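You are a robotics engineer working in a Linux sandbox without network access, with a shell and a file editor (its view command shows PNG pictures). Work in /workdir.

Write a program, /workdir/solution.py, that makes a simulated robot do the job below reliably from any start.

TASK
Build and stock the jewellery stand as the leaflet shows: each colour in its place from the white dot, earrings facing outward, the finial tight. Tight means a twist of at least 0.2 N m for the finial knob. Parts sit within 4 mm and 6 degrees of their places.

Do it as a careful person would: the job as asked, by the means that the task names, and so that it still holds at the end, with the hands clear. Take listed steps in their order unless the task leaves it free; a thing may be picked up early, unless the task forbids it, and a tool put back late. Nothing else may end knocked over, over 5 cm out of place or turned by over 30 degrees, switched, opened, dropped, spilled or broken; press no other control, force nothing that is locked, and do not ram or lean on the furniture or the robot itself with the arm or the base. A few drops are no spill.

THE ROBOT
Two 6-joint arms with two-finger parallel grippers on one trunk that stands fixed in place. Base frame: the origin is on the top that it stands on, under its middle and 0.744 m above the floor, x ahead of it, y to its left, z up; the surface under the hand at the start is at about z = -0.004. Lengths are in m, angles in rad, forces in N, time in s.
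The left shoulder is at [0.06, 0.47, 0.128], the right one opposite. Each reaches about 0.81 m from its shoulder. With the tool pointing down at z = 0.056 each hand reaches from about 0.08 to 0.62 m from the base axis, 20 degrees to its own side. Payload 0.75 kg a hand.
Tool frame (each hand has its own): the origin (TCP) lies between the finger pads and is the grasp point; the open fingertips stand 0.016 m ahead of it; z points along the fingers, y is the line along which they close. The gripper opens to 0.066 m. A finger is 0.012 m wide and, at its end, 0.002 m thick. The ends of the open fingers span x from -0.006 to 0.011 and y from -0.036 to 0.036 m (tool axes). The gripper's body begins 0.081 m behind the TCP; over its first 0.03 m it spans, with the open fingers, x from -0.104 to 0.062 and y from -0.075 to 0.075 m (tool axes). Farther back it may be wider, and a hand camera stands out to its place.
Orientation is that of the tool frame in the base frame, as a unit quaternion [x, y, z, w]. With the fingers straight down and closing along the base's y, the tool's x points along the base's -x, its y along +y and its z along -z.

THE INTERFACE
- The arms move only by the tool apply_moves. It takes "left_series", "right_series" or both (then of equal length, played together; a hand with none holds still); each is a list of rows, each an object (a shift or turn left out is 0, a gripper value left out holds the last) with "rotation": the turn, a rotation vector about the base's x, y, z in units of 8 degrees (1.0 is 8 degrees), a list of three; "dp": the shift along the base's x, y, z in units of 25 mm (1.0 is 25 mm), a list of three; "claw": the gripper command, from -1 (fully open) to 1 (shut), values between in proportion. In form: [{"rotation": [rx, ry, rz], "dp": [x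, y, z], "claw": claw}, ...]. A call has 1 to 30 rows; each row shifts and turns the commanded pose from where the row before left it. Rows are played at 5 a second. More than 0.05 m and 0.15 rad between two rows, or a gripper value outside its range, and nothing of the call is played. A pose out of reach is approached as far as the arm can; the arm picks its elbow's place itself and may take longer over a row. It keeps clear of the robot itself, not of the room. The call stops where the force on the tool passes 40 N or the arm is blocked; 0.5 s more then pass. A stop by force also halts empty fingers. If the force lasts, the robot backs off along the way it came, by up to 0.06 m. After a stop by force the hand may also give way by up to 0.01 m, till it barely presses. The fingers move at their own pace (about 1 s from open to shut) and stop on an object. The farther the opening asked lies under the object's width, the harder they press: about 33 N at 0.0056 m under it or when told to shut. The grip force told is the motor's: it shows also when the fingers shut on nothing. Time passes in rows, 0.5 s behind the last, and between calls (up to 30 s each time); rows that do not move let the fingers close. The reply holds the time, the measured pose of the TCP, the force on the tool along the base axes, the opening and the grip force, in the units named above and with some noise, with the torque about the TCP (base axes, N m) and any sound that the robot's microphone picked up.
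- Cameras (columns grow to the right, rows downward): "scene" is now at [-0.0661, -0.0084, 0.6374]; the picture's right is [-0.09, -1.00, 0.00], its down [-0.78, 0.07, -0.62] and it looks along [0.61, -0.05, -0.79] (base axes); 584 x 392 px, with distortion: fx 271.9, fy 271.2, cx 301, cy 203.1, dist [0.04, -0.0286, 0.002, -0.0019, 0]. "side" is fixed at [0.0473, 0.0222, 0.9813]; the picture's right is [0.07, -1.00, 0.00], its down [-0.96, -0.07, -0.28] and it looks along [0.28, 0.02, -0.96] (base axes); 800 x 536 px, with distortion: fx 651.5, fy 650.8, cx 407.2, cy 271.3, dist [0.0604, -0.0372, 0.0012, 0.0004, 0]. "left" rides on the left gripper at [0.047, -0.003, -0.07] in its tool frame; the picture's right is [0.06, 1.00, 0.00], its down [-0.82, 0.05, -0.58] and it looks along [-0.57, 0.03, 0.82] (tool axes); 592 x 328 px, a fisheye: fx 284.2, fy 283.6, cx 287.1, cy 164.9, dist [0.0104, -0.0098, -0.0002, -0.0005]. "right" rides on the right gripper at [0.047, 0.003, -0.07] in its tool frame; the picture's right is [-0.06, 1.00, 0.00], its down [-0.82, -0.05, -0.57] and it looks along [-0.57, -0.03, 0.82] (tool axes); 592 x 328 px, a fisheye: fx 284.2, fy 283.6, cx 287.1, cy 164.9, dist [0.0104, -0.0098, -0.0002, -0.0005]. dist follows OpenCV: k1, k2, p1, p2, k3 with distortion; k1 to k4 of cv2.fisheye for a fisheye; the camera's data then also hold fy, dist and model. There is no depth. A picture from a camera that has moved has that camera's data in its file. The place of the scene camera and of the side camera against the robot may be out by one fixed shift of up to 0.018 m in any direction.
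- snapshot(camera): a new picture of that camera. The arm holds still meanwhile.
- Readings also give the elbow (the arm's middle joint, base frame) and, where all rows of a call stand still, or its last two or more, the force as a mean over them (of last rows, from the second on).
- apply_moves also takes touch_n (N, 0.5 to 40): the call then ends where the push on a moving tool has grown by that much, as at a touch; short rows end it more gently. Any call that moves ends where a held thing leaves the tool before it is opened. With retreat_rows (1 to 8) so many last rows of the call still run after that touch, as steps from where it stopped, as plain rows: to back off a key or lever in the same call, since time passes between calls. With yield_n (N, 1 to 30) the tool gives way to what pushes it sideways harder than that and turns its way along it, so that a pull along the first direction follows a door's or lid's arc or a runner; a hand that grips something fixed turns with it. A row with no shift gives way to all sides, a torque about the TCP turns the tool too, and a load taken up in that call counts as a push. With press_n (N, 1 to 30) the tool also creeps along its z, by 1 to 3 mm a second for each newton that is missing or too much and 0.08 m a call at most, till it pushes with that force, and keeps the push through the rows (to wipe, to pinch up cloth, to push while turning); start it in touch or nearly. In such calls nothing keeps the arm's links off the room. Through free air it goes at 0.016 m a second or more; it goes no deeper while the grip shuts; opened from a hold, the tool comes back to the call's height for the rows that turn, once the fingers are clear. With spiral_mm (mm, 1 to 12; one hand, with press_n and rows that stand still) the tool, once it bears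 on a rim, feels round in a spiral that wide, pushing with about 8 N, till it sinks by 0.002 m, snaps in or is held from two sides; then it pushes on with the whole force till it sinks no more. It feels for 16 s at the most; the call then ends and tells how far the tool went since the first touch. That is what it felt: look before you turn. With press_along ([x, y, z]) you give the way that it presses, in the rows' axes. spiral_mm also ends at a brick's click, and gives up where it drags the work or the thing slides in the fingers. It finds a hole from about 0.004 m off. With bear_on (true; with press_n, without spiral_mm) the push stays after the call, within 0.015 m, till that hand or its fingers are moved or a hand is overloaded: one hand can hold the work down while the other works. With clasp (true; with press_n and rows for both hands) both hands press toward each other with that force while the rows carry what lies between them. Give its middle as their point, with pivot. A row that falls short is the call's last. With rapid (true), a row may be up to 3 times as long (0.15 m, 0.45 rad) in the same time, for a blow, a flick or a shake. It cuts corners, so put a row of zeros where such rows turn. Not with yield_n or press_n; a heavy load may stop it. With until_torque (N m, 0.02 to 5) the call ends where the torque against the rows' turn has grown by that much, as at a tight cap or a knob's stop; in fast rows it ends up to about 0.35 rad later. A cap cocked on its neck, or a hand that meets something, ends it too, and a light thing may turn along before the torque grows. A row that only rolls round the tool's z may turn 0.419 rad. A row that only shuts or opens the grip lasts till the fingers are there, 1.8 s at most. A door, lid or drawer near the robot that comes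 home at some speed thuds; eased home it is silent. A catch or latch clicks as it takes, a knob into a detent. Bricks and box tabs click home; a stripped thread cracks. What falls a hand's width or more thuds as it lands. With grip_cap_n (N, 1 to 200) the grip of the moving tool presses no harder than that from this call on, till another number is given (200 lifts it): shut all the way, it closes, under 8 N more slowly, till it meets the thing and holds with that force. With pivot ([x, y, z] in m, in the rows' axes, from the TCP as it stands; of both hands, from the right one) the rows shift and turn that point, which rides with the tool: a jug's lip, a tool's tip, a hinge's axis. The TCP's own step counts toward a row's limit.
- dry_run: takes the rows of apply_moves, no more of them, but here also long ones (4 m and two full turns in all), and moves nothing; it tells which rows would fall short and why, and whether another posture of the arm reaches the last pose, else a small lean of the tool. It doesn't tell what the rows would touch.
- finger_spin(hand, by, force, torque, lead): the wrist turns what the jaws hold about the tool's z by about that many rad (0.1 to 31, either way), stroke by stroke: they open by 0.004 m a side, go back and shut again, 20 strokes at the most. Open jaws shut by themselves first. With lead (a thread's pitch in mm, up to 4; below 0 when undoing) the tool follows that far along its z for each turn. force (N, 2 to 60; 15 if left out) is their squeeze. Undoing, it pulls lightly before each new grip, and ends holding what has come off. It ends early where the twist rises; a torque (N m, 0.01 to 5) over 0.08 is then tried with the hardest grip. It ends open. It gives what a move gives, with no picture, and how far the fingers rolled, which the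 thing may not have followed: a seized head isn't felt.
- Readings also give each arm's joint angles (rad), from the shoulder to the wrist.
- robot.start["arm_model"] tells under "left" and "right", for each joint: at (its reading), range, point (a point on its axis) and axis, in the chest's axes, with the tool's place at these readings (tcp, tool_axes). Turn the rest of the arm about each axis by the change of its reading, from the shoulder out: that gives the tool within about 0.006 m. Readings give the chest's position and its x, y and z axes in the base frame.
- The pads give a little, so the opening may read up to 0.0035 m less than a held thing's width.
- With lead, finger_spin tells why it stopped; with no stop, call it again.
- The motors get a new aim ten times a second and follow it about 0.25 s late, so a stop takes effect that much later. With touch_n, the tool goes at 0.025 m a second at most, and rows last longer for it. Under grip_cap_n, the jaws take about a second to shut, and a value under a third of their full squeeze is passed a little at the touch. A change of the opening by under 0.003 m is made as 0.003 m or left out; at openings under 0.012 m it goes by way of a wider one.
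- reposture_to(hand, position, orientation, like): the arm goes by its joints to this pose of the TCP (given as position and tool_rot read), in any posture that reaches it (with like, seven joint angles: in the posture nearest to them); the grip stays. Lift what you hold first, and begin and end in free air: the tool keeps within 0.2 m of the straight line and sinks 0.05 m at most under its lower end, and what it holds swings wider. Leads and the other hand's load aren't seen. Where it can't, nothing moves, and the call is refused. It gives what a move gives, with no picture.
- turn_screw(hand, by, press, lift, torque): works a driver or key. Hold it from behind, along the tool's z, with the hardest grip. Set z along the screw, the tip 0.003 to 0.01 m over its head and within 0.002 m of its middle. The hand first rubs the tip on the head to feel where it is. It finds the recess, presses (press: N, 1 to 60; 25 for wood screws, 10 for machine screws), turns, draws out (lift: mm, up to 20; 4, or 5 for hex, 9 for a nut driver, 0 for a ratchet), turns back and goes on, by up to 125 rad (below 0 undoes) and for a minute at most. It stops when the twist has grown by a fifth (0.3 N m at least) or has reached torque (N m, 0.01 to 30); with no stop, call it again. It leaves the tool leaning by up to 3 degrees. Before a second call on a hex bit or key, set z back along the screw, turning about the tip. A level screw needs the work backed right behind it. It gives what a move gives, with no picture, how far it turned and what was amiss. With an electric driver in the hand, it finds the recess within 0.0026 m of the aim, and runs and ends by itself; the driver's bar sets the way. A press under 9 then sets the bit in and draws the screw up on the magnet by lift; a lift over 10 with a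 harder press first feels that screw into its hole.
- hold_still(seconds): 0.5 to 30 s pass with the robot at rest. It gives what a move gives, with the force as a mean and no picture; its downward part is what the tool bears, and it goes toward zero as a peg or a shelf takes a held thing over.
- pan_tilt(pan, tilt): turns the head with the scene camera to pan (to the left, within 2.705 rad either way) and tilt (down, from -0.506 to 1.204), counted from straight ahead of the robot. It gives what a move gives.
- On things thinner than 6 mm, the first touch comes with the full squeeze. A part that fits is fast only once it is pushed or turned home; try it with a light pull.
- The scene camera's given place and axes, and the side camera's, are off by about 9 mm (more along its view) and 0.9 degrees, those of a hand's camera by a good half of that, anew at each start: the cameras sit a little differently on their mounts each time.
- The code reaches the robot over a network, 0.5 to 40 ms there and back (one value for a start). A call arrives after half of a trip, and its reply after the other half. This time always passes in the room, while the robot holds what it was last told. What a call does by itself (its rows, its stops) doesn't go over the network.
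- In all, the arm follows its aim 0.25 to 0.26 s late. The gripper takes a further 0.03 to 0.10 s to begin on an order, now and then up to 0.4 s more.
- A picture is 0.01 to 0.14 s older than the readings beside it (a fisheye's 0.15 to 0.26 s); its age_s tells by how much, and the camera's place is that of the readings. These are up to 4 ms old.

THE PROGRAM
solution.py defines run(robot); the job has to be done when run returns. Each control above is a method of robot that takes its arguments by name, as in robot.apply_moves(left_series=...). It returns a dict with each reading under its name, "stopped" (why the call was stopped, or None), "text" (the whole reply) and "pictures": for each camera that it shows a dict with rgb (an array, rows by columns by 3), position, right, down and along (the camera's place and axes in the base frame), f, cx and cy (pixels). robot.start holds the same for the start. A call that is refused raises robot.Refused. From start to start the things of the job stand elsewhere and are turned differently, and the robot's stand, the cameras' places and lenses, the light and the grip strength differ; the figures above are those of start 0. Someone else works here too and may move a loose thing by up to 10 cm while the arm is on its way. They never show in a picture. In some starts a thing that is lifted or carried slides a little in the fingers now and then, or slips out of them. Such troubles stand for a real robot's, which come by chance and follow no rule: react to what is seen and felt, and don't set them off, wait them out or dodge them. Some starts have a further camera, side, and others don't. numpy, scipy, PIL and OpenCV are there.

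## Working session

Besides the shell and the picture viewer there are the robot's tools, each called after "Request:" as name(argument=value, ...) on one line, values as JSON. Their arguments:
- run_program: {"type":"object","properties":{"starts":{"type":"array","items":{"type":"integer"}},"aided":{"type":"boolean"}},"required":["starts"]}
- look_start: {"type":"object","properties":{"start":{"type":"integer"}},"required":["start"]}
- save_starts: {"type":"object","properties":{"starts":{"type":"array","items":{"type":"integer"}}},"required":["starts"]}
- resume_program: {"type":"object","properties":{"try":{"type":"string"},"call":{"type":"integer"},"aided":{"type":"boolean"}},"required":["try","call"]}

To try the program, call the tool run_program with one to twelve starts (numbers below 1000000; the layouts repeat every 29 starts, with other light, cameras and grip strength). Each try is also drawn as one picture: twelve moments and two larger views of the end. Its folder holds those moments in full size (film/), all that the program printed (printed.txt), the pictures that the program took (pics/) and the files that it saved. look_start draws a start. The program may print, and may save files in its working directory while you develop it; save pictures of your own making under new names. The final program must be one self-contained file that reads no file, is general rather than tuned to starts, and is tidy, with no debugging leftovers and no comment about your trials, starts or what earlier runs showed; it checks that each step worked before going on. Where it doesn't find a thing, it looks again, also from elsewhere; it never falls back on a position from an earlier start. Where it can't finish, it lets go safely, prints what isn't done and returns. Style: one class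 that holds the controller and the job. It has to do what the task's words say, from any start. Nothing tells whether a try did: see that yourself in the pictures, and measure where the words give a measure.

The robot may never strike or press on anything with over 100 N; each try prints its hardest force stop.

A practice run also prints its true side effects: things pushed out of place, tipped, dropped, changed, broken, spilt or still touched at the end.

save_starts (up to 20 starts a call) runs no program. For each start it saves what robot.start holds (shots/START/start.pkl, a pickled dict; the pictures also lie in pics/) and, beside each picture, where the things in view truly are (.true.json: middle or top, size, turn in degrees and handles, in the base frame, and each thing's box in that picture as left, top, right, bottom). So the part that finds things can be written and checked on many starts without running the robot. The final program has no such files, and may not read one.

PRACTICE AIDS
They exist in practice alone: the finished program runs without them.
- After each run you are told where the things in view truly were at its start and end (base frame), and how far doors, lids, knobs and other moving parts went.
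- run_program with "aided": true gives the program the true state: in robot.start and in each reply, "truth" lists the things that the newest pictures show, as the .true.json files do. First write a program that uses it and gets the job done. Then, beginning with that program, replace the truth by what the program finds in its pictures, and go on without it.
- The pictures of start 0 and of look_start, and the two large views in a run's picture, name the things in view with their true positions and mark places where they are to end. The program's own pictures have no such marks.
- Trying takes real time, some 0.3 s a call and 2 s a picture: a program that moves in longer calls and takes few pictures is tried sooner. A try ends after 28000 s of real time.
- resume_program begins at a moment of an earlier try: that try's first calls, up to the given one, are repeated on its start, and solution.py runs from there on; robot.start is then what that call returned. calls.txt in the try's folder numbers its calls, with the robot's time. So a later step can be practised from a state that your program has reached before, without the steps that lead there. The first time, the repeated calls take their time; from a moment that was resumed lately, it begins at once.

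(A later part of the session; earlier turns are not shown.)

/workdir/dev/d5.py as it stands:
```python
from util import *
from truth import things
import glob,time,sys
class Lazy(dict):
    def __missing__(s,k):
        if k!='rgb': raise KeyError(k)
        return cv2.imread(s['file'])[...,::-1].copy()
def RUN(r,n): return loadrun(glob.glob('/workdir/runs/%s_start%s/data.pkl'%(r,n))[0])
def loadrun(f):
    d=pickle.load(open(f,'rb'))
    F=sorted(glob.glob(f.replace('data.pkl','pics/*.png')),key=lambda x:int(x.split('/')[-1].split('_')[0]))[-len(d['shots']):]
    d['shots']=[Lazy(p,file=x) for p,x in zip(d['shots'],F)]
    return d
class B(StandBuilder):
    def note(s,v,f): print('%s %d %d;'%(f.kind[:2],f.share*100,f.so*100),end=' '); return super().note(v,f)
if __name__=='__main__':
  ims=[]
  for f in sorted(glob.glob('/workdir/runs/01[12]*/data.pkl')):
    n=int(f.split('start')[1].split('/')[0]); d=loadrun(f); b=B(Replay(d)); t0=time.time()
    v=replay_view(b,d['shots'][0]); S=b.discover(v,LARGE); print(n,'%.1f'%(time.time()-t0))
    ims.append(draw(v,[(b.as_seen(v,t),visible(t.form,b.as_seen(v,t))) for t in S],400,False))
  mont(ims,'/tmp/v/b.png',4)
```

```bash
cd /workdir && cat dev/src/7_hands.py
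```

```text
    # Choosing how to hold a part.

    def seat(self, part):
        return Record(parent=self.the(part.parent), place=part.place, depth=part.depth)

    def place(self, seat):
        return self.pose(seat.parent) @ self.sized(seat.place)

    def gap(self, grasp):
        """The opening with which the fingers go round a part."""
        return grasp.width * self.scale + CLEAR * (0.6 if grasp.edgewise else 1)

    def rise(self, thing, seat):
        """How far the hand must go up to have the part, or else the open fingers, clear."""
        return max(seat.depth if seat else 0, thing.form.height - GRASPS[thing.kind][0].height) + 0.02

    def holds(self, thing, grasp):
        """The tool poses of a grasp in the part's axes, for each of the part's twin poses."""
        return (self.sized(grasp.pads) @ frame(-PAD)).reshape(thing.form.folds, -1, 4, 4)

    def effort(self, arm, thing, grasp, tools, rise):
        """How awkward it is to come down to each of these tool poses; infinite where it cannot be done."""
        q = np.array([self.joints(arm, raised(tools, up)) for up in (0, rise / 2, rise)])
        spare, cost, slant = slack(q).min(0), np.full(tools.shape[:-2], np.inf), abs(tools[..., 2, 1])
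        able = (spare > 0.01) & (abs(q[2] - q[0]).max(-1) < 0.9) & (slant < 0.75) & (tools[..., 2, 2] < 0.2)
        held, arm.held = arm.held, None
        room = self.room(arm, q[:, able], self.gap(grasp), [thing], floor=-0.007).min(0)
        tilt, arm.held = np.arccos(-tools[able][:, 2, 2].clip(-1, 1)), held
        cramp = np.interp(room / MM, [-1, 4, 6, 12, 40], [20, 3, 2, 1, 0.3], left=np.inf)
        cost[able] = 0.08 / spare[able] + cramp + 2 * tilt ** 2 + 12 * slant[able] + 8 * grasp.edgewise
        return cost

    def efforts(self, thing, pose, seat):
        """The efforts for a part at a pose: by arm, by twin pose, and by hold through all its grasps."""
        costs = []
        for grasp in GRASPS[thing.kind]:
            holds = self.holds(thing, grasp)
            blind = 1.5 * (holds[..., 2, 0] * BLIND_TILT.get(thing.kind, 0) > 0.05)
            costs.append([self.effort(arm, thing, grasp, pose @ holds, self.rise(thing, seat)) + blind for arm in self.arms])
        return np.concatenate(costs, 2)

    def spots(self, thing, rest):
        """Seats on free spots of the table, for a part that is to rest there in a given way."""
        spots = self.rng.permutation(self.cells[norm((self.cells - [0.32, 0, 0]) * [1, 0.55, 1]) < 0.22])[::5]
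        free = self.clearance(spots, [t for t in self.things if t is not thing]) - extent(thing.form, rest)
        return [Record(parent=self.table, place=frame(spots[k]) @ turn(2, 2.4 * n) @ rest, depth=0)
                for n, k in enumerate(np.argsort(-np.minimum(free, 0.04), kind="stable")[:24]) if free[k] > 0.005]

    def halts(self, thing):
        """Free seats, and spots on the table, where a part can be set down and taken anew."""
        seats = [self.seat(part) for part in PARTS if part.kind == thing.kind in ("card", "cone")]
        if thing.kind == "card":
            seats += [Record(parent=self.the("rack"), place=slot, depth=0.015) for slot in RACK_SLOTS]
            seats += [Record(parent=s.parent, place=s.place @ turn(2, np.pi), depth=s.depth) for s in seats]
        taken = np.array([self.pose(t)[:3, 3] for t in self.things if t is not thing])
        seats = [seat for seat in seats if norm(taken - self.place(seat)[:3, 3]).min() > 0.01]
        for _, rest, _ in RESTS[thing.kind]:
            if thing.kind != "card" and (lean(rest) < 0.1 or lean(self.pose(thing)) > 0.3):
                seats += self.spots(thing, rest)
        return seats

    def leg(self, start, end):
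        """The effort of a move for each way to take the part, given the efforts at its two ends."""
        return start + end.min(1, keepdims=True)

    def plan(self, thing, seat):
        """The arm, grasp and hold with which to take a part, and where to: its seat, or a halt on the way there."""
        here, there = self.efforts(thing, self.pose(thing), thing.seat), self.efforts(thing, self.place(seat), seat)
        ways = [(grasp, holds) for grasp in GRASPS[thing.kind] for holds in self.holds(thing, grasp).swapaxes(0, 1)]
        there[..., [grasp.edgewise for grasp, _ in ways]] = 0
        options = [(self.leg(here, there), seat)]
        for halt in self.halts(thing) if options[0][0].min() > 6 else ():
            between = self.efforts(thing, self.place(halt), halt)
            shaky = thing.kind in ("cone", "post") and not halt.depth and lean(halt.place) < 1
            options.append((self.leg(here, between) + self.leg(between, there).min() + 5 * shaky, halt))
        costs, target = min(options, key=lambda option: option[0].min())
        if costs.min() == np.inf:
            raise Unfinished("neither hand can bring it there")
        side, twin, index = np.unravel_index(costs.argmin(), costs.shape)
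        grasp, holds = ways[index]
        return self.arms[side], grasp, holds[twin], target

    def pair(self):
        """The next part and the thing for it. Like things are shared out by effort, and the hardest goes first."""
        parts = [part for part in self.to_do if part.name == self.to_do[0].name]
        self.search(parts)
        things = self.spares(parts[0])[:len(parts)]
        if not things:
            raise Unfinished("it cannot be found")
        if len(parts) == 1:
            return parts[0], things[0]
        here = [self.efforts(thing, self.pose(thing), thing.seat) for thing in things]
        there = [self.efforts(things[0], self.place(seat), seat) for seat in map(self.seat, parts)]
        costs = np.array([[min(self.leg(a, b).min(), 20 + min(b.min(), 9)) for b in there] for a in here])
        row, column = max(zip(*linear_sum_assignment(costs)), key=lambda cell: costs[cell])
        return parts[column], things[row]

    # Taking a part.

    def fingers(self, arm, gap, gently=False):
        self.play(arm, [arm.command], gap, grip_cap_n=2 if gently else 200)

    def grips(self, arm, grasp):
        return grasp.width / 3 < arm.opening < grasp.width * self.scale + 0.003

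    def settle(self, arm, goal, height=1.3 * MM):
        """Brings the tool to a pose as exactly as the arm allows, and to within height of its level."""
        for attempt in range(10):
            if not self.slide(arm, goal, 0.005):
                raise Unfinished("the " + arm.name + " hand was stopped")
            miss = (self.pose(arm) - goal)[:3, 3] / (1 + 0.1 * attempt)
            if norm(miss[:2]) < 0.7 * MM and abs(miss[2]) < height:
                return

    @contextmanager
    def above(self, arm, top, gap=None):
        """Brings the tool to a pose over the work, and afterwards straight up to that level again."""
        self.travel(arm, self.joints(arm, top), gap)
        try:
            yield
        finally:
            self.slide(arm, frame(UP * (top - self.pose(arm))[2, 3]) @ self.pose(arm), 0.005, free=False)

    def approach(self, arm, thing, hold, heights):
        """Lowers the open fingers round a thing, looking at it on the way."""
        for height in heights:
            self.doubt(thing, [0.3, 0.3, 0.1, 0, 0, 0])
            if not self.measure(self.snap(arm), thing, 0.27, NUDGE):
                raise Unfinished("it is not where it was seen")
            self.settle(arm, raised(self.pose(thing) @ hold, height), 1.3 * MM + height / 4)

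    def pick(self, arm, thing, grasp, hold):
        rise = self.rise(thing, thing.seat)
        with self.above(arm, raised(self.pose(thing) @ hold, rise), self.gap(grasp)):
            self.approach(arm, thing, hold, (rise / 2, 0))
            self.measure(self.snap(arm), thing)
            for _ in range(2 * grasp.edgewise):
                self.slide(arm, self.pose(arm) @ frame(UP * 0.002), 0.003, free=False)
            self.fingers(arm, grasp.edgewise * (grasp.width * self.scale - 0.0025), grasp.edgewise)
            if not self.grips(arm, grasp):
                self.fingers(arm, max(arm.opening + CLEAR, self.gap(grasp)))
                raise Unfinished("the fingers missed it")
            pad, wanted = self.pose(arm) @ frame(PAD), hold @ frame(PAD)
            astray = twist(inverse(pad) @ self.pose(thing) @ wanted) * [1, 0, 1, 0, 1, grasp.round]
            self.attach(thing, arm, pad @ motion(astray) @ inverse(wanted), [0.5, 0.3, 0.5, 0.6, 1, 0.6], pad)
            arm.held, thing.seat, thing.grasp, giver = thing, None, grasp, self.other(arm)
            if giver.held is thing:
                giver.held = None
                self.fingers(giver, WIDEST)
        self.check_hold(arm)

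    def check_hold(self, arm):
        """The opening tells whether a part is still held; of a card that is held edgewise, only a picture does."""
        thing = arm.held
        if thing and not (self.measure(self.snap(arm), thing, 0.45, SLIDE) if thing.grasp.edgewise else self.grips(arm, thing.grasp)):
            self.forget(thing)
            arm.held = None
            raise Unfinished("it slipped from the fingers")

    def meeting(self, giver, card):
        """Joint readings with which to hold out a card, and the hold by which the other hand can then take it."""
        grasp, costs = GRASPS["card"][0], []
        holds = self.holds(card, grasp)[0]
        q = self.joints(giver, frame(MEETING) @ approaches((40, 55, 70))[:, :, None] @ turn(2, np.arange(12) * 30 * DEG))
        q = q[slack(q) > 0.15]
        for posture in q:
            giver.waits, tools = posture, self.links(giver, posture)[-1] @ self.grip(giver) @ holds
            costs.append(self.effort(self.other(giver), card, grasp, tools, 0.03) + 0.1 / slack(posture))
        giver.waits = giver.q
        costs = np.array(costs) + 8 * holds[:, 2, 0] ** 2 + 1.5 * (holds[:, 2, 0] > 0.05)
        if costs.min() == np.inf:
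            raise Unfinished("the hands cannot meet")
        return q[costs.min(1).argmin()], holds[costs.min(0).argmin()]

    def hand_over(self, giver):
        """Holds out a fallen card to see where its earrings hang. Unless it is held by its faces at the top,
        the other hand takes it so. Gives the arm that then holds it."""
        card, taker, twins = giver.held, self.other(giver), flips(giver.held.form)
        try:
            giver.waits = OFFERING * giver.signs
            self.travel(giver, giver.waits)
            self.check_hold(giver)
            views = [self.snap(giver)]
            for side in (-2, 2):
                views.append(self.look_at(self.middle(card), 0.17, 0, side * self.pose(card)[:3, 1], 1.3, [taker]))
            votes = sum(np.array([earrings(view, M) for M in self.as_seen(view, card) @ twins])
                        for view in views if self.measure(view, card, moved=[3] * 6))
            card.offset = card.offset @ twins[np.argmax(votes)]
            if card.grasp.edgewise or norm(carry(self.grip(giver), CARD_HEAD).mean(0) - PAD) > 0.025:
                giver.waits, hold = self.meeting(giver, card)
                self.travel(giver, giver.waits)
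                self.doubt(card, [1.5] * 6)
                self.pick(taker, card, GRASPS["card"][0], hold)
            card.fallen = False
        finally:
            self.park()
            giver.waits, self.active = PARKED * giver.signs, giver
        return card.parent

    # Fitting a part.

    def sight(self, view, seat):
        """Measures the large things that a seat belongs to. Tells whether those in view are in their place."""
        guides = [t for t in self.things if t.kind in LARGE and self.root(t) is self.root(seat.parent)]
        results = [self.measure(view, guide, 0.5, NUDGE) for guide in guides]
        return True in results or False not in results

    def height(self, thing, seat):
        return (self.pose(thing) - self.place(seat))[2, 3]

    def sink(self, arm, seat, level, leads):
        """Lowers the held part to a level over its seat. The command leads it by a few mm, so it never presses hard."""
        thing, start, stalls = arm.held, self.pose(arm), 0
        while stalls < len(leads):
            before = self.height(thing, seat)
            if before < level:
                return True
            lead = min(leads[stalls] * MM, before + 0.001)
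            self.slide(arm, frame(UP * ((self.pose(arm) - start)[2, 3] - lead)) @ start, 0.003, free=False)
            bending = thing.kind == "card" and arm.force[2] > 5.5
            stalls = stalls + 1 + bending if bending or self.height(thing, seat) > before - 0.0008 else 0
        return False

    def has_caught(self, arm):
        """Tries with a light pull whether the finial's thread has caught: if so, the sign comes along."""
        start, sign, before = self.pose(arm), self.the("sign"), self.covariance.copy()
        self.settle(arm, frame(UP * 0.006) @ start)
        self.doubt(sign, (2, 2, 4, 1, 1, 2))
        lift, self.covariance = self.match(self.snap(arm), sign).twist[2], before
        self.slide(arm, start, 0.003, free=False)
        return lift > 0.0025

    def beside(self, arm, tool):
        """A pose next to this one, if there is room, from which the held part does not hide its seat."""
        width = abs(carry(self.grip(arm), arm.held.form.edges[:, :3])[:, 1]).max() + 0.01
        poses = tool @ frame(np.outer([0, -width, width], [0, 1, 0]))
        q = self.joints(arm, poses)
        room = np.minimum(self.room(arm, q, arm.opening, floor=0), 0.2 * slack(q))
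        return poses[np.argmax([0.007, *room[1:]])]

    def feel(self, arm, seat, tool):
        """Brings the held part over its seat, finds the opening with light pecks, and lowers it all the way."""
        thing, depth = arm.held, seat.depth * self.scale
        light, brisk, firm = ((3, 3),) * 3 if thing.kind == "card" else ((4, 4.5), (9, 6), (4, 6, 8))
        for k, peck in enumerate(PECKS):
            if k % 5 == 0:
                if k:
                    self.slide(arm, tool(self.rise(thing, seat)))
                    self.slide(arm, self.beside(arm, tool(self.rise(thing, seat))))
                self.check_hold(arm)
                view = self.snap(arm)
                self.doubt(thing, [0.2, 0.1, 0.2, 0.2, 0.7, 0.2])
                self.measure(view, thing, moved=SLIDE)
                if not self.sight(view, seat):
                    raise Unfinished("its place has moved")
                self.slide(arm, tool(self.rise(thing, seat)))
                self.slide(arm, tool(depth + 0.01))
                self.sight(self.snap(arm), seat)
            self.settle(arm, frame(peck) @ tool(depth + 0.004), 0.003)
            if self.sink(arm, seat, max(depth - 0.004, 0.0012), light):
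                self.sink(arm, seat, 0.012, brisk)
                self.sink(arm, seat, 0.0012, firm)
            if self.height(thing, seat) < (0.0022 if thing.kind == "finial" else 0.003) or thing.kind == "finial" and self.has_caught(arm):
                return
            self.slide(arm, frame(UP * (depth + 0.006 - self.height(thing, seat))) @ self.pose(arm), 0.005, free=False)
        raise Unfinished("it does not go in")

    def insert(self, arm, seats):
        """Sets the held part into the first of these seats that the hand can reach, and lets go of it."""
        def tool(height):
            return frame(UP * height) @ self.place(seat) @ twin @ inverse(self.grip(arm))

        thing = arm.held
        twins = turn(2, np.arange(thing.form.folds) * 2 * np.pi / thing.form.folds)
        for seat in seats:
            costs = self.effort(arm, thing, thing.grasp, self.place(seat) @ twins @ inverse(self.grip(arm)),
                                self.rise(thing, seat))
            if costs.min() < np.inf:
                break
        else:
            raise Unfinished("the hand cannot bring it there")
        twin = twins[costs.argmin()]
        with self.above(arm, self.beside(arm, tool(self.rise(thing, seat)))):
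            self.feel(arm, seat, tool)
            self.check_hold(arm)
            self.let_go(arm, thing)
            self.attach(thing, seat.parent, self.place(seat), PLAY.get(thing.kind, [0.5] * 5 + [1]))
            self.doubt(thing, [1.5 * (not seat.depth)] * 2 + [0] * 4)
            arm.held, thing.seat = None, seat if seat.depth else None
        if not self.measure(self.snap(arm), thing) and not self.is_there(thing):
            self.forget(thing)
            raise Unfinished("it did not stay in its place")

    def let_go(self, arm, thing):
        self.slide(arm, self.pose(arm), free=False)
        self.fingers(arm, self.gap(thing.grasp))

    # Tightening the finial.

    def swing(self, finial, tool, angles):
        """A tool pose turned clockwise about the finial's axis."""
        axis = frame(self.middle(finial))
        return axis @ turn(2, -np.asarray(angles)) @ inverse(axis) @ tool

    def stroke(self, arm, finial, span, twists):
        """Turns the gripped finial step by step, noting the twists, and tells whether it has become tight.

        Once the twist rises the hand bears down a little, so that the stand does not turn along on the table."""
        start, angle = self.pose(arm), 0
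        while angle < span - 0.01:
            rising = np.mean(twists[-2:]) > TIGHT / 2
            step, lead = (7.5 * DEG, 0.006 - 0.003 * (len(twists) % 2)) if rising else (15 * DEG, 0.002)
            angle, level = min(span, angle + step), (self.pose(arm) - start)[2, 3] - lead
            if not self.slide(arm, frame(UP * level) @ self.swing(finial, start, angle), 0.015, free=False):
                raise Unfinished("the hand was stopped")
            twists.append(self.reading[arm.name + "_moment"][2])
            if np.median(twists[-11:]) > TIGHT:
                return True
        return False

    def tighten(self):
        finial, options = self.the("finial"), []
        holds, rise = self.holds(finial, finial.grasp), self.rise(finial, None)
        for arm, costs in zip(self.arms, self.efforts(finial, self.pose(finial), None)):
            for steps in (3, 6, 10):
                worst = np.max([np.roll(costs, k, 0) for k in range(steps + 1)], 0) + 3 / steps
                options.append((worst.min(), arm, holds.reshape(-1, 4, 4)[worst.argmin()], steps * 15 * DEG))
        cost, arm, hold, span = min(options, key=lambda option: option[0])
        if cost == np.inf:
            raise Unfinished("neither hand can turn it")
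        twists = [0] * 11
        with self.above(arm, raised(self.pose(finial) @ hold, rise), self.gap(finial.grasp)):
            for _ in range(int(12 * 2 * np.pi / span)):
                self.doubt(finial, [0, 0, 0.5, 0, 0, 0])
                self.approach(arm, finial, hold, [0])
                self.fingers(arm, 0)
                try:
                    if self.grips(arm, finial.grasp) and self.stroke(arm, finial, span, twists):
                        break
                finally:
                    self.let_go(arm, finial)
                self.follow(arm, self.joints(arm, self.swing(finial, self.pose(finial) @ hold, np.linspace(span, 0, 20))))
            else:
                raise Unfinished("it does not become tight")
        if not self.is_there(finial) or self.height(finial, finial.seat) > 0.003 - THREAD:
            raise Unfinished("it has not come down on the sign")
```

```bash
cd /workdir && cat dev/dbg.py dev/drop.py dev/sol_dev.py dev/build.sh dev/ed.py; cat dev/sh.py dev/raw.py
```

```text
from rec import *
TUMBLE,EAR=core.tumble,core.earrings
class D(StandBuilder):
    def P(s,*a): s.robot.log.append('%d t%.0f '%(len(s.robot.calls),s.reading['time'])+' '.join(str(x) for x in a))
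    def match(s,v,t): f=super().match(v,t); s.fs.append(f); return f
    def measure(s,v,t,least=.45,moved=None):
        s.fs=[]; a=s.as_seen(v,t); ok=super().measure(v,t,least,moved); w=s.robot.where(); M=s.as_seen(v,t); f=s.fs[0]
        if 'discover' not in w and 'calibrate' not in w and 'read_rack' not in w and 'strange' not in w:
            s.P('  see',t.kind,'/'.join('%.2f'%g.share for g in s.fs),'len%.0f sur%.1f'%(f.length,f.surprise),('MOVED' if s.fs[-1].share>max(f.share,least)+.06 else '') if ok else 'BAD',(twist(inverse(a)@M)*np.repeat([1e3,1/DEG],3)).round(1),'#%d'%(len(s.robot.shots)-1))
        if t.kind!='fingers': s.robot.shots[-1].setdefault('fits',[]).append((t.kind,M,visible(t.form,M,s.screens(v,t)).astype('f4'),ok))
        s.fs=[]; return ok
    def take(s,r):
        super().take(r); x=[l for l in r['text'].split('\n') if not l.startswith(('left','right','chest','time','head'))]
        if x: s.P('TEXT',x)
    def slide(s,arm,goal,*a,**k):
        r=super().slide(arm,goal,*a,**k); x=''; w=s.robot.where().split('/')[-1]
        if arm.held and getattr(s,'tg',None): x='rel %s tilt %.1f'%(((s.pose(arm.held)-s.place(s.tg))[:3,3]*1e3).round(1),lean(s.pose(arm.held))/DEG)
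        if w=='stroke': x='M %.2f'%s.reading[arm.name+'_moment'][2]
        s.P('  '+w,'' if r else 'STOP',((s.pose(arm)-goal)[:3,3]*1e3).round(1),'F',arm.force.round(0),'o%.1f'%(arm.opening*1e3),x); return r
    def fingers(s,arm,gap,*a): super().fingers(arm,gap,*a); s.P('  fingers %.1f %.1f'%(arm.opening*1e3,s.reading[arm.name+'_gripper_force']))
    def pick(s,arm,t,g,h): s.tg=None; s.P('PICK',t.kind,t.colour,arm.name,'tilt %.0f'%(np.arctan2(h[2,0],-h[2,2])/DEG),"w%.0f h%.0f"%(g.width*1e3,g.height*1e3)); return super().pick(arm,t,g,h)
    def feel(s,arm,seat,*a): s.tg=seat; s.P('INSERT',seat.depth); return super().feel(arm,seat,*a)
    def forget(s,t): s.P('FORGET',t.kind,t.colour,s.middle(t)); return super().forget(t)
    def note_fallen(s,p,pose,V): s.P('FALLEN',p.name,pose[:3,3],'tilt %.0f'%(lean(pose)/DEG)); return super().note_fallen(p,pose,V)
    def rummage(s,p,pt):
        def tum(*a): r=TUMBLE(*a); s.P('  tumble %.2f'%r[1],r[0][:3,3],'tilt %.0f'%(lean(r[0])/DEG),'#%d'%(len(s.robot.shots)-1)); return r
        core.tumble=tum; s.P('RUMMAGE',p.name,pt); return super().rummage(p,pt)
    def hand_over(s,a):
        def ear(v,M): r=EAR(v,M); r and s.P('  ear %.2f'%r); return r
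        core.earrings=ear; s.P('HANDOVER'); return super().hand_over(a)
    def keep(s,tag):
        r=s.robot; pickle.dump({k:v for k,v in s.__dict__.items() if k not in('robot','reading')},open('state_%d.pkl'%len(r.calls),'wb')); s.P('STATE',tag); open('log.txt','w').write('\n'.join(r.log))
    def persist(s,step,n):
        def f():
            name=s.to_do[0].name if s.to_do else 'tighten'; s.keep(name)
            try: return step()
            except Unfinished as e: s.P('TROUBLE',name,e); print('%s: %s;'%(name,e),end=' '); raise
        return super().persist(f,n)
def go(robot,what='work',cls=None,state=None):
    r=Rec(robot); cls=cls or D
    if state: b=cls.__new__(cls); b.__dict__.update(pickle.load(open('/workdir/runs/'+state,'rb'))); b.robot=r; b.reading=robot.start if 'time' in robot.start else robot.hold_still(seconds=.5)
    else: b=cls(r)
    try: getattr(b,what)()
    except Exception as e: b.P(traceback.format_exc()); print(repr(e),[f.name for f in traceback.extract_tb(e.__traceback__)][-4:])
    print('fitted',sum(t.fitted for t in b.things),'cpu %.0f'%time.process_time())
    open('log.txt','w').write('\n'.join(r.log)); b.robot=None; open('core_used.py','w').write(SRC)
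    r.save(things=[(t.kind,t.colour,b.pose(t),t.evidence) for t in b.things],scale=b.scale)
SRC=open(core.__file__).read()
from dbg import *
class Drop(D):
    drop=False
    def follow(s,arm,path,*a,**k):
        if s.drop and arm.held and 'insert/above/travel' in s.robot.where():
            s.drop=False; f=np.random.default_rng(int(1e6*s.scale)+len(s.robot.calls)).uniform(.1,1); n=max(1,int((len(path)-3)*f)); C=[q-droop(q) for q in path]
            s.play(arm,C[:n]); s.P('DROP',arm.held.kind,arm.held.colour,'%.2f'%f,s.middle(arm.held))
            s.play(arm,C[n:n+2]+C[n+1:n+2],arm.opening+.012); s.at=s.middle(arm.held); s.check_hold(arm)
        return super().follow(arm,path,*a,**k)
    def collect(s):
        s.prepare()
        for k in (0,3,4,5,6,7,8,12,16,17):
            p=PARTS[k]; th=s.spares(p)[0]
            try:
                post=s.new_thing('post',s.the('base'),s.place(s.seat(PARTS[6])),[0]*6); post.evidence=99
                tier=s.new_thing('tier',post,s.place(s.seat(PARTS[7])),[0]*6); tier.evidence=99
                seat=s.seat(p); s.things=s.things[:-2]
                s.is_there(th); arm,g,hold,tg=s.plan(th,seat); s.pick(arm,th,g,hold); s.drop=True; s.insert(arm,[tg])
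            except Unfinished as e:
                s.P('TROUBLE',e)
                if 'slipped' not in str(e): print(p.name,e); continue
                s.keep('dropped '+p.name)
                for j in range(3):
                    with suppress(Unfinished): s.look_at(s.at*[1,1,0]+UP*.02,.24,side=turn(2,j*120*DEG+60*DEG)[:3,0])
                s.park(); s.snap()
    def trial(s,ks,dropped=(),prep=True):
        if prep: s.prepare()
        for k in ks:
            s.to_do=[PARTS[k]]; s.task=None; s.drop=k in dropped
            try: s.persist(s.fit_next,6); print('OK',PARTS[k].name)
            except Unfinished:
                print('FAIL',PARTS[k].name)
                if any(a.held for a in s.arms): break
        s.park()
import os; os.environ['OPENBLAS_NUM_THREADS']='1'
import sys; sys.path.insert(0,'/workdir/dev')
from dbg import go
def run(robot): go(robot)
#!/bin/bash
cd /workdir/dev; python - <<'P'
import glob
out=''
for f in sorted(glob.glob('src/*.py')):
    t=open(f).read().strip('\n')+'\n'
    out+=('' if not out else '\n' if t.startswith('    ') else '\n\n')+t
open('core.py','w').write(out)
P
def sub(f,a,b,n=1):
    import glob
    f=glob.glob('/workdir/dev/src/'+f+'_*')[0]
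    t=open(f).read(); assert a in t,(f,a); open(f,'w').write(t.replace(a,b) if n==0 else t.replace(a,b,n))
"""sh.py run start shots... : pictures with fits (suffix f = full frame)"""
from d5 import *
d=RUN(*sys.argv[1:3]); ims=[]
for a in sys.argv[3:]:
    p=d['shots'][int(a.strip('fl'))]; v=make_view(p); v.rgb=p['rgb']; F=[(f[1],f[2]) for f in p.get('fits',[])]
    if a[-1]=='l': F=F[-1:]
    ims.append(draw(v,F or [(np.eye(4),np.zeros((0,8)))],480 if a[-1]=='f' else 360,a[-1]!='f',25))
mont(ims,'/tmp/v/b.png',min(len(ims),3 if any(a[-1]=='f' for a in sys.argv[3:]) else 4))
"""raw.py run start x0 x1 y0 y1 zoom shots...: crops without overlay"""
from d5 import *
d=RUN(*sys.argv[1:3]); x0,x1,y0,y1,z=map(float,sys.argv[3:8]); ims=[]
for a in sys.argv[8:]:
    p=d['shots'][int(a)]; im=p['rgb'][int(y0):int(y1),int(x0):int(x1)]
    ims.append(cv2.resize(np.ascontiguousarray(im[::-1,::-1] if p['cam']!='scene' else im),None,fx=z,fy=z,interpolation=cv2.INTER_CUBIC))
n=max(1,1500//ims[0].shape[1]); ims+=[ims[0]*0]*(-len(ims)%min(n,len(ims)))
cv2.imwrite('/tmp/v/b.png',np.vstack([np.hstack(ims[k:k+n]) for k in range(0,len(ims),n)])[...,::-1])
```

```bash
cd /workdir/runs && ls | tail -12; grep -v "settle\|  sink\|above" 029_start62/log.txt | head -150 | cut -c1-150
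```

```text
024_start60
024_start61
024_start65
024_start70
025_start60
026_start60
027_start60
028_start60
029_start62
029_start63
029_start64
029_start66
121 t354 STATE green card
123 t356   see card 0.86 len198 sur1.9  [-0.3 -0.   0.  -0.1 -0.2 -0. ] #51
123 t356 PICK card green left tilt -20 w3 h56
125 t361   see card 0.80/0.81 len296 sur1.2  [-0.3  0.4  0.5  0.6  0.   0.1] #52
127 t363   see card 0.77/0.77 len362 sur1.0  [-0.1  0.2  0.3  0.   0.  -0. ] #53
131 t367   see card 0.86 len432 sur1.9  [-0.  -0.2 -0.  -0.   0.  -0.1] #54
132 t368   fingers 2.9 23.7
134 t377 DROP card green 0.96 [ 0.29 -0.08  0.14]
135 t378 FORGET card green [ 0.29 -0.09  0.11]
135 t378 TROUBLE green card it slipped from the fingers
135 t378 STATE green card
135 t378 RUMMAGE green card [ 0.29 -0.09  0.02]
142 t395   tumble 0.68 [ 0.28 -0.11  0.05] tilt 90 #57
150 t434   tumble 0.69 [ 0.28 -0.11  0.05] tilt 91 #60
150 t434 FALLEN green card [ 0.28 -0.11  0.05] tilt 91
150 t434   see card 0.92 len206 sur1.3  [ 0.6  0.6 -0.4 -0.2  1.2  0.6] #60
150 t434   see card 0.79 len204 sur0.9  [-0.6 -0.7  0.1 -0.1  0.   0. ] #60
150 t434   see card 0.80 len209 sur1.2  [-0.2 -0.2  0.   0.3 -0.  -0.3] #60
152 t441   see card 0.77 len219 sur1.1  [ 0.1  0.1  0.   0.1 -0.  -0.1] #61
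152 t441 PICK card green right tilt -60 w3 h56
154 t445   see card 0.72/0.72 len321 sur1.7  [-0.   0.4 -0.2 -0.1 -0.  -0.2] #62
156 t447   see card 0.64/0.61 len205 sur0.4  [-0.  -0.1 -0.  -0.  -0.   0. ] #63
160 t452   see card 0.67 len190 sur0.4  [-0.1 -0.  -0.  -0.   0.   0. ] #64
161 t452   fingers 2.6 23.9
162 t455 HANDOVER
169 t470   see card 0.28/0.65 len235 sur1.1 MOVED [-0.7  3.5  0.   0.3  0.6  0.3] #67
169 t470   see card 0.68/0.71 len289 sur2.7  [ 0.6 -2.9  0.3 -0.1  0.1  0.2] #67
169 t470   see card 0.78/0.80 len358 sur2.0  [ 1.8 -0.7 -0.9  0.1 -0.3  0.1] #67
169 t470   ear -0.75
169 t470   ear -0.79
171 t480 INSERT 0.015
172 t480   see card 0.50/0.28 len201 sur3.3  [-0.5  0.6 -0.1  0.2 -0.1 -0.4] #68
172 t480   see base 0.69/0.74 len494 sur1.3  [-0.4  1.   0.4  0.2  0.1 -0.1] #68
173 t482   feel  [-0.1 -0.1 -0.1] F [ 4.  4. -2.] o2.6 rel [-0.2 -0.1 34.9] tilt 0.2
174 t483   feel  [-0.3 -1.  -1.2] F [1. 1. 2.] o2.6 rel [-0.2 -1.  23.6] tilt 0.1
175 t483   see base 0.71/0.71 len570 sur0.6  [-0.1  0.1  0.   0.   0.   0. ] #69
180 t490   feel  [-0.2 -0.4  0.4] F [ 0.  1. -3.] o2.6 rel [ 0.9  1.5 21.2] tilt 0.8
184 t496   feel  [-0.6 -0.3  0.2] F [-0.  0. -4.] o2.6 rel [ 0.8  1.1 21. ] tilt 0.6
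190 t504   feel  [-0.4 -0.7 -0.4] F [-1.  0. -4.] o2.6 rel [ 0.2  0.5 20.4] tilt 0.3
195 t511   feel  [-0.3  0.5  0.2] F [-1. -1. -4.] o2.6 rel [ 0.6  1.7 21. ] tilt 0.8
200 t518   feel  [-0.6 -0.7  0.8] F [ 0.  0. -3.] o2.6 rel [ 1.7  2.2 21.6] tilt 0.6
201 t520   feel  [-0.8 -0.8  0.5] F [-0. -0. -3.] o2.6 rel [-0.5 -0.7 35.5] tilt 0.1
202 t521   feel  [-0.5 -0.2  1. ] F [-4. -3.  0.] o2.6 rel [12.7  8.  36. ] tilt 0.0
203 t521   see card 0.55/0.54 len194 sur2.6  [-0.1  0.5  0.   0.3 -0.1 -0.3] #70
203 t521   see base 0.69/0.70 len490 sur0.5  [-0.1 -0.1  0.  -0.   0.   0. ] #70
204 t523   feel  [0.7 1.  0.2] F [ 4.  4. -2.] o2.6 rel [ 0.9  0.9 35.2] tilt 0.0
205 t524   feel  [ 0.1  0.  -1.1] F [0. 1. 2.] o2.6 rel [ 0.3  0.2 23.7] tilt 0.2
206 t524   see base 0.71/0.73 len570 sur0.4  [-0.  -0.   0.1  0.   0.   0. ] #71
210 t530   feel  [-0.8 -0.   0.2] F [-0. -0. -4.] o2.6 rel [-1.7  1.2 21. ] tilt 0.8
215 t537   feel  [-0.  -0.3 -2.2] F [-0. -0. -3.] o2.6 rel [ 1.3  0.  18.6] tilt 0.5
219 t542   feel  [-0.6  0.  -0.1] F [ 1.  0. -3.] o2.6 rel [-0.4  1.8 20.7] tilt 0.8
223 t548   feel  [0.2 0.2 0.3] F [ 0. -0. -4.] o2.6 rel [-0.2  0.3 21.1] tilt 0.4
227 t554   feel  [-0.2 -0.1  0.8] F [ 1.  1. -3.] o2.6 rel [ 1.7  1.8 21.6] tilt 0.4
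228 t556   feel  [-0.7 -0.1  0.7] F [-1. -1. -3.] o2.6 rel [-0.6 -0.2 35.7] tilt 0.1
229 t557   feel  [-1.5 -0.   0.4] F [-4. -3.  0.] o2.6 rel [11.8  8.7 35.5] tilt 0.3
230 t557   see card 0.51/0.55 len195 sur0.4  [ 0.  0.  0. -0. -0. -0.] #72
230 t557   see base 0.68/0.69 len479 sur0.6  [ 0.  -0.  -0.1 -0.  -0.   0. ] #72
231 t559   feel  [-0.   0.8 -1.1] F [ 5.  4. -2.] o2.6 rel [-0.3  0.5 33.9] tilt 0.4
232 t560   feel  [0.2 0.4 0. ] F [1. 1. 2.] o2.6 rel [ 0.4  0.7 24.8] tilt 0.3
233 t560   see base 0.71/0.72 len564 sur0.7  [-0.1  0.1  0.1  0.   0.   0. ] #73
238 t568   feel  [-0.5 -0.7  0.4] F [-1. -0. -3.] o2.6 rel [-1.4  1.4 21.2] tilt 0.5
243 t574   feel  [-0.5 -0.5  1. ] F [-0.  0. -3.] o2.6 rel [ 2.9 -0.3 21.8] tilt 0.7
248 t581   feel  [-0.1 -0.3 -1.8] F [-1. -1. -3.] o2.6 rel [ 1.7  3.2 19. ] tilt 0.6
251 t586   feel  [-0.3 -0.3 -1.1] F [-1. -1. -3.] o2.6 rel [ 0.   0.2 19.7] tilt 0.5
257 t594   feel  [ 0.2  0.2 -0.9] F [-0. -1. -3.] o2.6 rel [ 2.   1.1 19.9] tilt 0.3
258 t595   feel  [0.6 0.6 0.6] F [-1. -1. -3.] o2.6 rel [ 0.6  0.8 35.6] tilt 0.3
259 t597   feel  [-1.  -0.5  0.8] F [-4. -3.  1.] o2.6 rel [12.3  8.1 35.9] tilt 0.2
260 t597   see card 0.49/0.49 len206 sur0.5  [-0.  -0.1  0.  -0.1  0.   0. ] #74
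260 t597   see base 0.71/0.70 len500 sur0.3  [-0.  -0.  -0.1 -0.  -0.   0. ] #74
261 t598   feel  [ 0.3 -0.3  0.3] F [ 4.  4. -2.] o2.6 rel [ 0.6 -0.1 35.3] tilt 0.3
262 t600   feel  [ 0.  -0.2  0.1] F [0. 1. 2.] o2.6 rel [ 0.2 -0.3 24.8] tilt 0.1
263 t600   see base 0.73/0.73 len561 sur0.5  [-0.1 -0.   0.1  0.   0.   0. ] #75
272 t612   feel  [-0.8  0.1  0. ] F [-0. -0. -4.] o2.6 rel [-1.8  2.7 20.8] tilt 0.4
278 t621   feel  [-0.1 -0.5 -0.4] F [ 0. -0. -3.] o2.6 rel [-0.9 -2.4 20.4] tilt 0.4
281 t625   feel  [-0.  -0.1 -1. ] F [-1. -0. -4.] o2.6 rel [ 2.   1.9 19.8] tilt 0.5
285 t631   feel  [-0.4  0.2  0.1] F [-1. -1. -4.] o2.6 rel [-2.5  2.2 20.9] tilt 0.6
291 t640   feel  [-0.  -0.   0.7] F [-0. -1. -4.] o2.6 rel [ 1.8 -1.3 21.4] tilt 0.3
292 t641   feel  [-0.4  0.1 -0.1] F [-1. -1. -4.] o2.6 rel [-0.6  0.2 34.9] tilt 0.3
293 t643   feel  [-0.1 -0.1  0.3] F [-4. -3.  0.] o2.6 rel [13.4  8.2 35.4] tilt 0.1
294 t643   see card 0.46/0.67 len194 sur0.7 MOVED [-1.8 -0.9  0.1 -0.9  1.5 -0.8] #76
294 t643   see base 0.69/0.68 len492 sur0.3  [-0. -0. -0. -0. -0.  0.] #76
295 t644   feel  [ 0.3 -0.  -0.2] F [ 4.  4. -2.] o2.6 rel [ 0.3  0.  34.8] tilt 0.2
296 t646   feel  [ 0.1 -0.5  0. ] F [1. 0. 3.] o2.6 rel [ 0.4 -0.4 24.8] tilt 0.1
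297 t646   see base 0.69/0.70 len541 sur0.7  [-0.1  0.   0.1  0.   0.   0. ] #77
300 t650   feel  [ 0.  -0.4  0.3] F [ 1.  0. -3.] o2.6 rel [ 1.7  3.  21.1] tilt 0.6
311 t667   feel  [-0.1 -0.4  0.2] F [-1. -1. -4.] o2.6 rel [-1.  -2.2 21. ] tilt 0.3
316 t674   feel  [ 0.2  0.1 -0.3] F [-1. -0. -3.] o2.6 rel [ 3.7  0.6 20.5] tilt 0.1
322 t683   feel  [0.  0.  0.8] F [-1. -1. -4.] o2.6 rel [-1.3  2.3 21.6] tilt 0.4
331 t697   feel  [-0.3 -0.3 -0.7] F [-1. -1. -4.] o2.6 rel [ 1.  -1.1 20.1] tilt 0.2
332 t699 TROUBLE green card it does not go in
332 t699 STATE green card
336 t711   see base 0.83/0.83 len1086 sur1.9  [ 0.5 -2.   0.3 -0.1 -0.  -0.2] #78
339 t723 INSERT 0.015
340 t723   see card 0.64/0.67 len310 sur0.9  [ 3.1  0.2  0.2  0.2 -2.1  0. ] #79
340 t723   see base 0.87/0.83 len256 sur0.5  [ 0.1 -0.2  0.1 -0.1 -0.  -0. ] #79
341 t725   feel  [-0.7 -0.3  0.2] F [-5. -4.  0.] o2.6 rel [-0.9 -0.1 35.2] tilt 0.4
342 t726   feel  [ 0.1 -0.5  2.4] F [1. 1. 2.] o2.6 rel [ 0.5 -0.1 27.1] tilt 0.4
343 t726   see base 0.75/0.76 len514 sur0.8  [ 0.1 -0.3 -0.1 -0.  -0.   0. ] #80
350 t737   feel  [-0.8 -0.1 -0.7] F [ 2.  2. -3.] o2.6 rel [-1.   0.7 20.1] tilt 0.6
356 t745   feel  [-0.  -0.2 -4. ] F [ 0. -0. -3.] o2.6 rel [ 0.6  0.1 16.8] tilt 0.1
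362 t753   feel  [-0.5  0.2 -3.1] F [-1. -1. -3.] o2.6 rel [-0.7  2.1 17.7] tilt 0.5
371 t767   feel  [-0.8 -0.9 -3.1] F [-1. -1. -3.] o2.6 rel [-1.  -1.1 17.7] tilt 0.3
378 t777   feel  [-0.1  0.1 -4.3] F [-1. -1. -3.] o2.6 rel [ 0.3  0.5 16.5] tilt 0.5
379 t778   feel  [ 0.5 -0.1 -4.1] F [-1. -1. -3.] o2.6 rel [ 0.4 -0.3 30.9] tilt 0.3
380 t780   feel  [-0.2  0.8 -2.7] F [ 5.  4. -2.] o2.6 rel [-13.6  -7.9  32.5] tilt 0.5
381 t780   see card 0.63/0.65 len301 sur1.1  [ 0.5  0.3  0.2  0.3 -0.4 -0.1] #81
381 t780   see base 0.76/0.77 len496 sur1.5  [-0.2 -0.2  0.2 -0.   0.   0. ] #81
382 t782   feel  [-0.1 -0.4  2.1] F [-6. -4.  0.] o2.6 rel [-0.2 -0.2 37.1] tilt 0.3
383 t783   feel  [0.6 0.  2.4] F [1. 1. 2.] o2.6 rel [ 0.8  0.3 27.1] tilt 0.3
384 t783   see base 0.75/0.76 len519 sur1.0  [ 0.  -0.1 -0.1 -0.  -0.   0. ] #82
390 t792   feel  [-0.1 -0.4 -2.5] F [ 1.  1. -2.] o2.6 rel [-0.4  0.9 18.3] tilt 0.7
396 t800   feel  [-0.6 -0.3 -2.3] F [-0. -0. -3.] o2.6 rel [ 0.4 -0.5 18.6] tilt 0.5
401 t807   feel  [-0.3 -0.5 -2.5] F [-0. -1. -3.] o2.6 rel [-1.   1.  18.3] tilt 0.2
406 t814   feel  [ 0.3  0.1 -2.7] F [-1. -1. -4.] o2.6 rel [-1.3 -1.7 18.1] tilt 0.6
413 t824   feel  [ 0.8  0.2 -3.4] F [-1. -1. -3.] o2.6 rel [ 3.1  1.6 17.4] tilt 0.2
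414 t826   feel  [-0.7 -0.5 -4.3] F [-1. -1. -3.] o2.6 rel [-1.3 -1.1 30.7] tilt 0.9
415 t827   feel  [ 0.3  0.3 -1.2] F [ 5.  4. -2.] o2.6 rel [-12.5  -8.6  33.8] tilt 0.2
416 t827   see card 0.62/0.63 len303 sur0.9  [-0.6  0.2  0.   0.2  0.3 -0.1] #83
416 t827   see base 0.76/0.77 len498 sur0.4  [-0.  -0.1 -0.1  0.  -0.   0. ] #83
417 t829   feel  [0.4 0.3 2.1] F [-5. -4.  0.] o2.6 rel [ 0.6  0.4 37.1] tilt 0.1
418 t830   feel  [0.3 0.8 2.5] F [1. 1. 2.] o2.6 rel [ 0.5  1.  27.2] tilt 0.2
419 t830   see base 0.77/0.76 len514 sur0.6  [-0.  -0.1 -0.1  0.  -0.   0. ] #84
424 t838   feel  [-0.6 -0.4 -2.9] F [-0. -0. -3.] o2.6 rel [-2.2  0.5 18. ] tilt 0.7
431 t848   feel  [-0.4 -0.9 -3. ] F [-1. -0. -4.] o2.6 rel [-0.5 -2.  17.8] tilt 0.3
437 t856   feel  [-0.8 -0.4 -3.9] F [-0.  0. -3.] o2.6 rel [-0.7  1.6 17. ] tilt 0.5
442 t863   feel  [-0.6 -0.6  0.6] F [ 1.  1. -3.] o2.6 rel [-2.4 -1.5 21.4] tilt 0.2
448 t872   feel  [ 0.4  1.  -1.2] F [-1. -1. -3.] o2.6 rel [ 3.1  0.8 19.7] tilt 0.4
449 t873   feel  [-0.1  0.9 -0.9] F [ 5.  5. -2.] o2.6 rel [-0.1  1.  34.1] tilt 0.2
450 t875   feel  [-0.1  0.5 -1.1] F [ 6.  4. -2.] o2.6 rel [-13.6  -8.5  33.9] tilt 0.4
451 t875   see card 0.62/0.66 len299 sur2.7  [-0.1 -0.6  0.7 -0.5 -0.   0. ] #85
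451 t875   see base 0.79/0.79 len482 sur0.5  [-0.1 -0.   0.1  0.   0.  -0. ] #85
452 t876   feel  [-0.5  0.1  2.2] F [-5. -4.  0.] o2.6 rel [-0.3  0.5 37.2] tilt 0.4
453 t878   feel  [0.6 0.6 3. ] F [1. 1. 2.] o2.6 rel [ 0.8  0.8 27.8] tilt 0.2
454 t878   see base 0.75/0.76 len515 sur0.4  [-0.   0.   0.1  0.  -0.  -0. ] #86
460 t886   feel  [-0.7 -0.3 -3.8] F [-1. -0. -2.] o2.6 rel [-2.3  1.1 17.1] tilt 0.7
468 t897   feel  [ 0.5 -0.  -1.1] F [-1. -0. -3.] o2.6 rel [ 1.3 -2.1 19.7] tilt 0.2
476 t909   feel  [ 0.5 -1.3 -1.7] F [-1. -1. -3.] o2.6 rel [ 1.7  0.2 19.1] tilt 0.5
482 t917   feel  [ 0.  -0.9  0.1] F [-0.  0. -3.] o2.6 rel [-2.6 -1.1 20.9] tilt 0.3
486 t922   feel  [-0.   0.1  0.4] F [-0. -0.  0.] o2.6 rel [ 1.7 -1.1 21.2] tilt 0.6
487 t924   feel  [-0.2  0.1 -1.7] F [-1. -1. -3.] o2.6 rel [-0.5 -0.2 33.3] tilt 0.4
488 t926   feel  [ 1.2  0.9 -0.7] F [ 6.  4. -2.] o2.6 rel [-11.6  -7.8  34.4] tilt 0.1
489 t926   see card 0.67/0.62 len299 sur0.5  [-0.1 -0.1  0.1 -0.1 -0.   0. ] #87
489 t926   see base 0.78/0.77 len481 sur0.9  [ 0.  -0.1 -0.2  0.  -0.  -0. ] #87
490 t927   feel  [ 0.2 -0.6  2.8] F [-5. -4.  0.] o2.6 rel [ 0.5 -0.5 37.8] tilt 0.2
491 t929   feel  [0.5 0.6 2.4] F [2. 1. 2.] o2.6 rel [ 0.7  0.9 27.2] tilt 0.3
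492 t929   see base 0.76/0.77 len532 sur0.5  [ 0.  -0.1  0.  -0.  -0.  -0. ] #88
498 t937   feel  [-0.   0.  -1.9] F [ 0. -0. -3.] o2.6 rel [-0.4  3.3 18.9] tilt 0.6
504 t946   feel  [-0.6 -0.4 -0.6] F [ 0.  0. -3.] o2.6 rel [-1.9 -2.  20.2] tilt 0.3
511 t955   feel  [ 0.  -0.1 -1.8] F [ 1.  1. -3.] o2.6 rel [ 3.3  1.9 19. ] tilt 0.5
516 t963   feel  [ 1.   0.9 -0.2] F [-2. -1. -3.] o2.6 rel [-0.9  2.8 20.6] tilt 0.6
```

```bash
cd /workdir/dev && python sh.py 029 62 61f 64f 65f 66f 67f 68f 69f 79f 80f && sed -n '/^175 /,/^190 /p' ../runs/029_start62/log.txt | cut -c1-130
```

```text
175 t483   see base 0.71/0.71 len570 sur0.6  [-0.1  0.1  0.   0.   0.   0. ] #69
176 t485   settle  [-0.3 -0.7 -1.3] F [-3. -3.  1.] o2.6 rel [-0.2 -0.8 17.5] tilt 0.1
177 t486   settle  [-0.2  0.2  0.3] F [-1. -1. -3.] o2.6 rel [-0.5  0.2 19.1] tilt 0.4
178 t488   sink  [0.4 0.7 0.8] F [1. 0. 3.] o2.6 rel [ 0.1  1.2 16.9] tilt 0.4
179 t489   sink  [1.  0.9 2.9] F [1. 0. 7.] o2.6 rel [ 0.9  1.8 16.8] tilt 0.7
180 t490   feel  [-0.2 -0.4  0.4] F [ 0.  1. -3.] o2.6 rel [ 0.9  1.5 21.2] tilt 0.8
181 t492   settle  [ 0.5 -0.2  0.8] F [-1. -2.  1.] o2.6 rel [ 0.6 -0.2 19.5] tilt 0.1
182 t493   sink  [-0.1  0.3  0.5] F [1. 1. 3.] o2.6 rel [ 0.7  0.2 17. ] tilt 0.3
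183 t495   sink  [0.6 1.1 2.6] F [1. 0. 6.] o2.6 rel [ 1.5  1.5 16.6] tilt 0.6
184 t496   feel  [-0.6 -0.3  0.2] F [-0.  0. -4.] o2.6 rel [ 0.8  1.1 21. ] tilt 0.6
185 t497   settle  [ 0.  -0.8 -1.2] F [-1. -1.  1.] o2.6 rel [-0.7 -0.7 17.6] tilt 0.4
186 t499   settle  [ 0.1 -0.6 -0.9] F [ 1.  1. -3.] o2.6 rel [-0.4 -0.3 17.9] tilt 0.2
187 t500   sink  [1.5 1.7 2. ] F [ 1. -1.  5.] o2.6 rel [ 1.4  1.8 16.9] tilt 0.3
188 t501   sink  [0.8 1.2 2.9] F [1. 1. 5.] o2.6 rel [ 0.8  1.5 16.8] tilt 0.6
189 t503   sink  [0.8 1.2 3.1] F [1. 0. 5.] o2.6 rel [ 0.6  1.4 16.9] tilt 0.4
190 t504   feel  [-0.4 -0.7 -0.4] F [-1.  0. -4.] o2.6 rel [ 0.2  0.5 20.4] tilt 0.3
```

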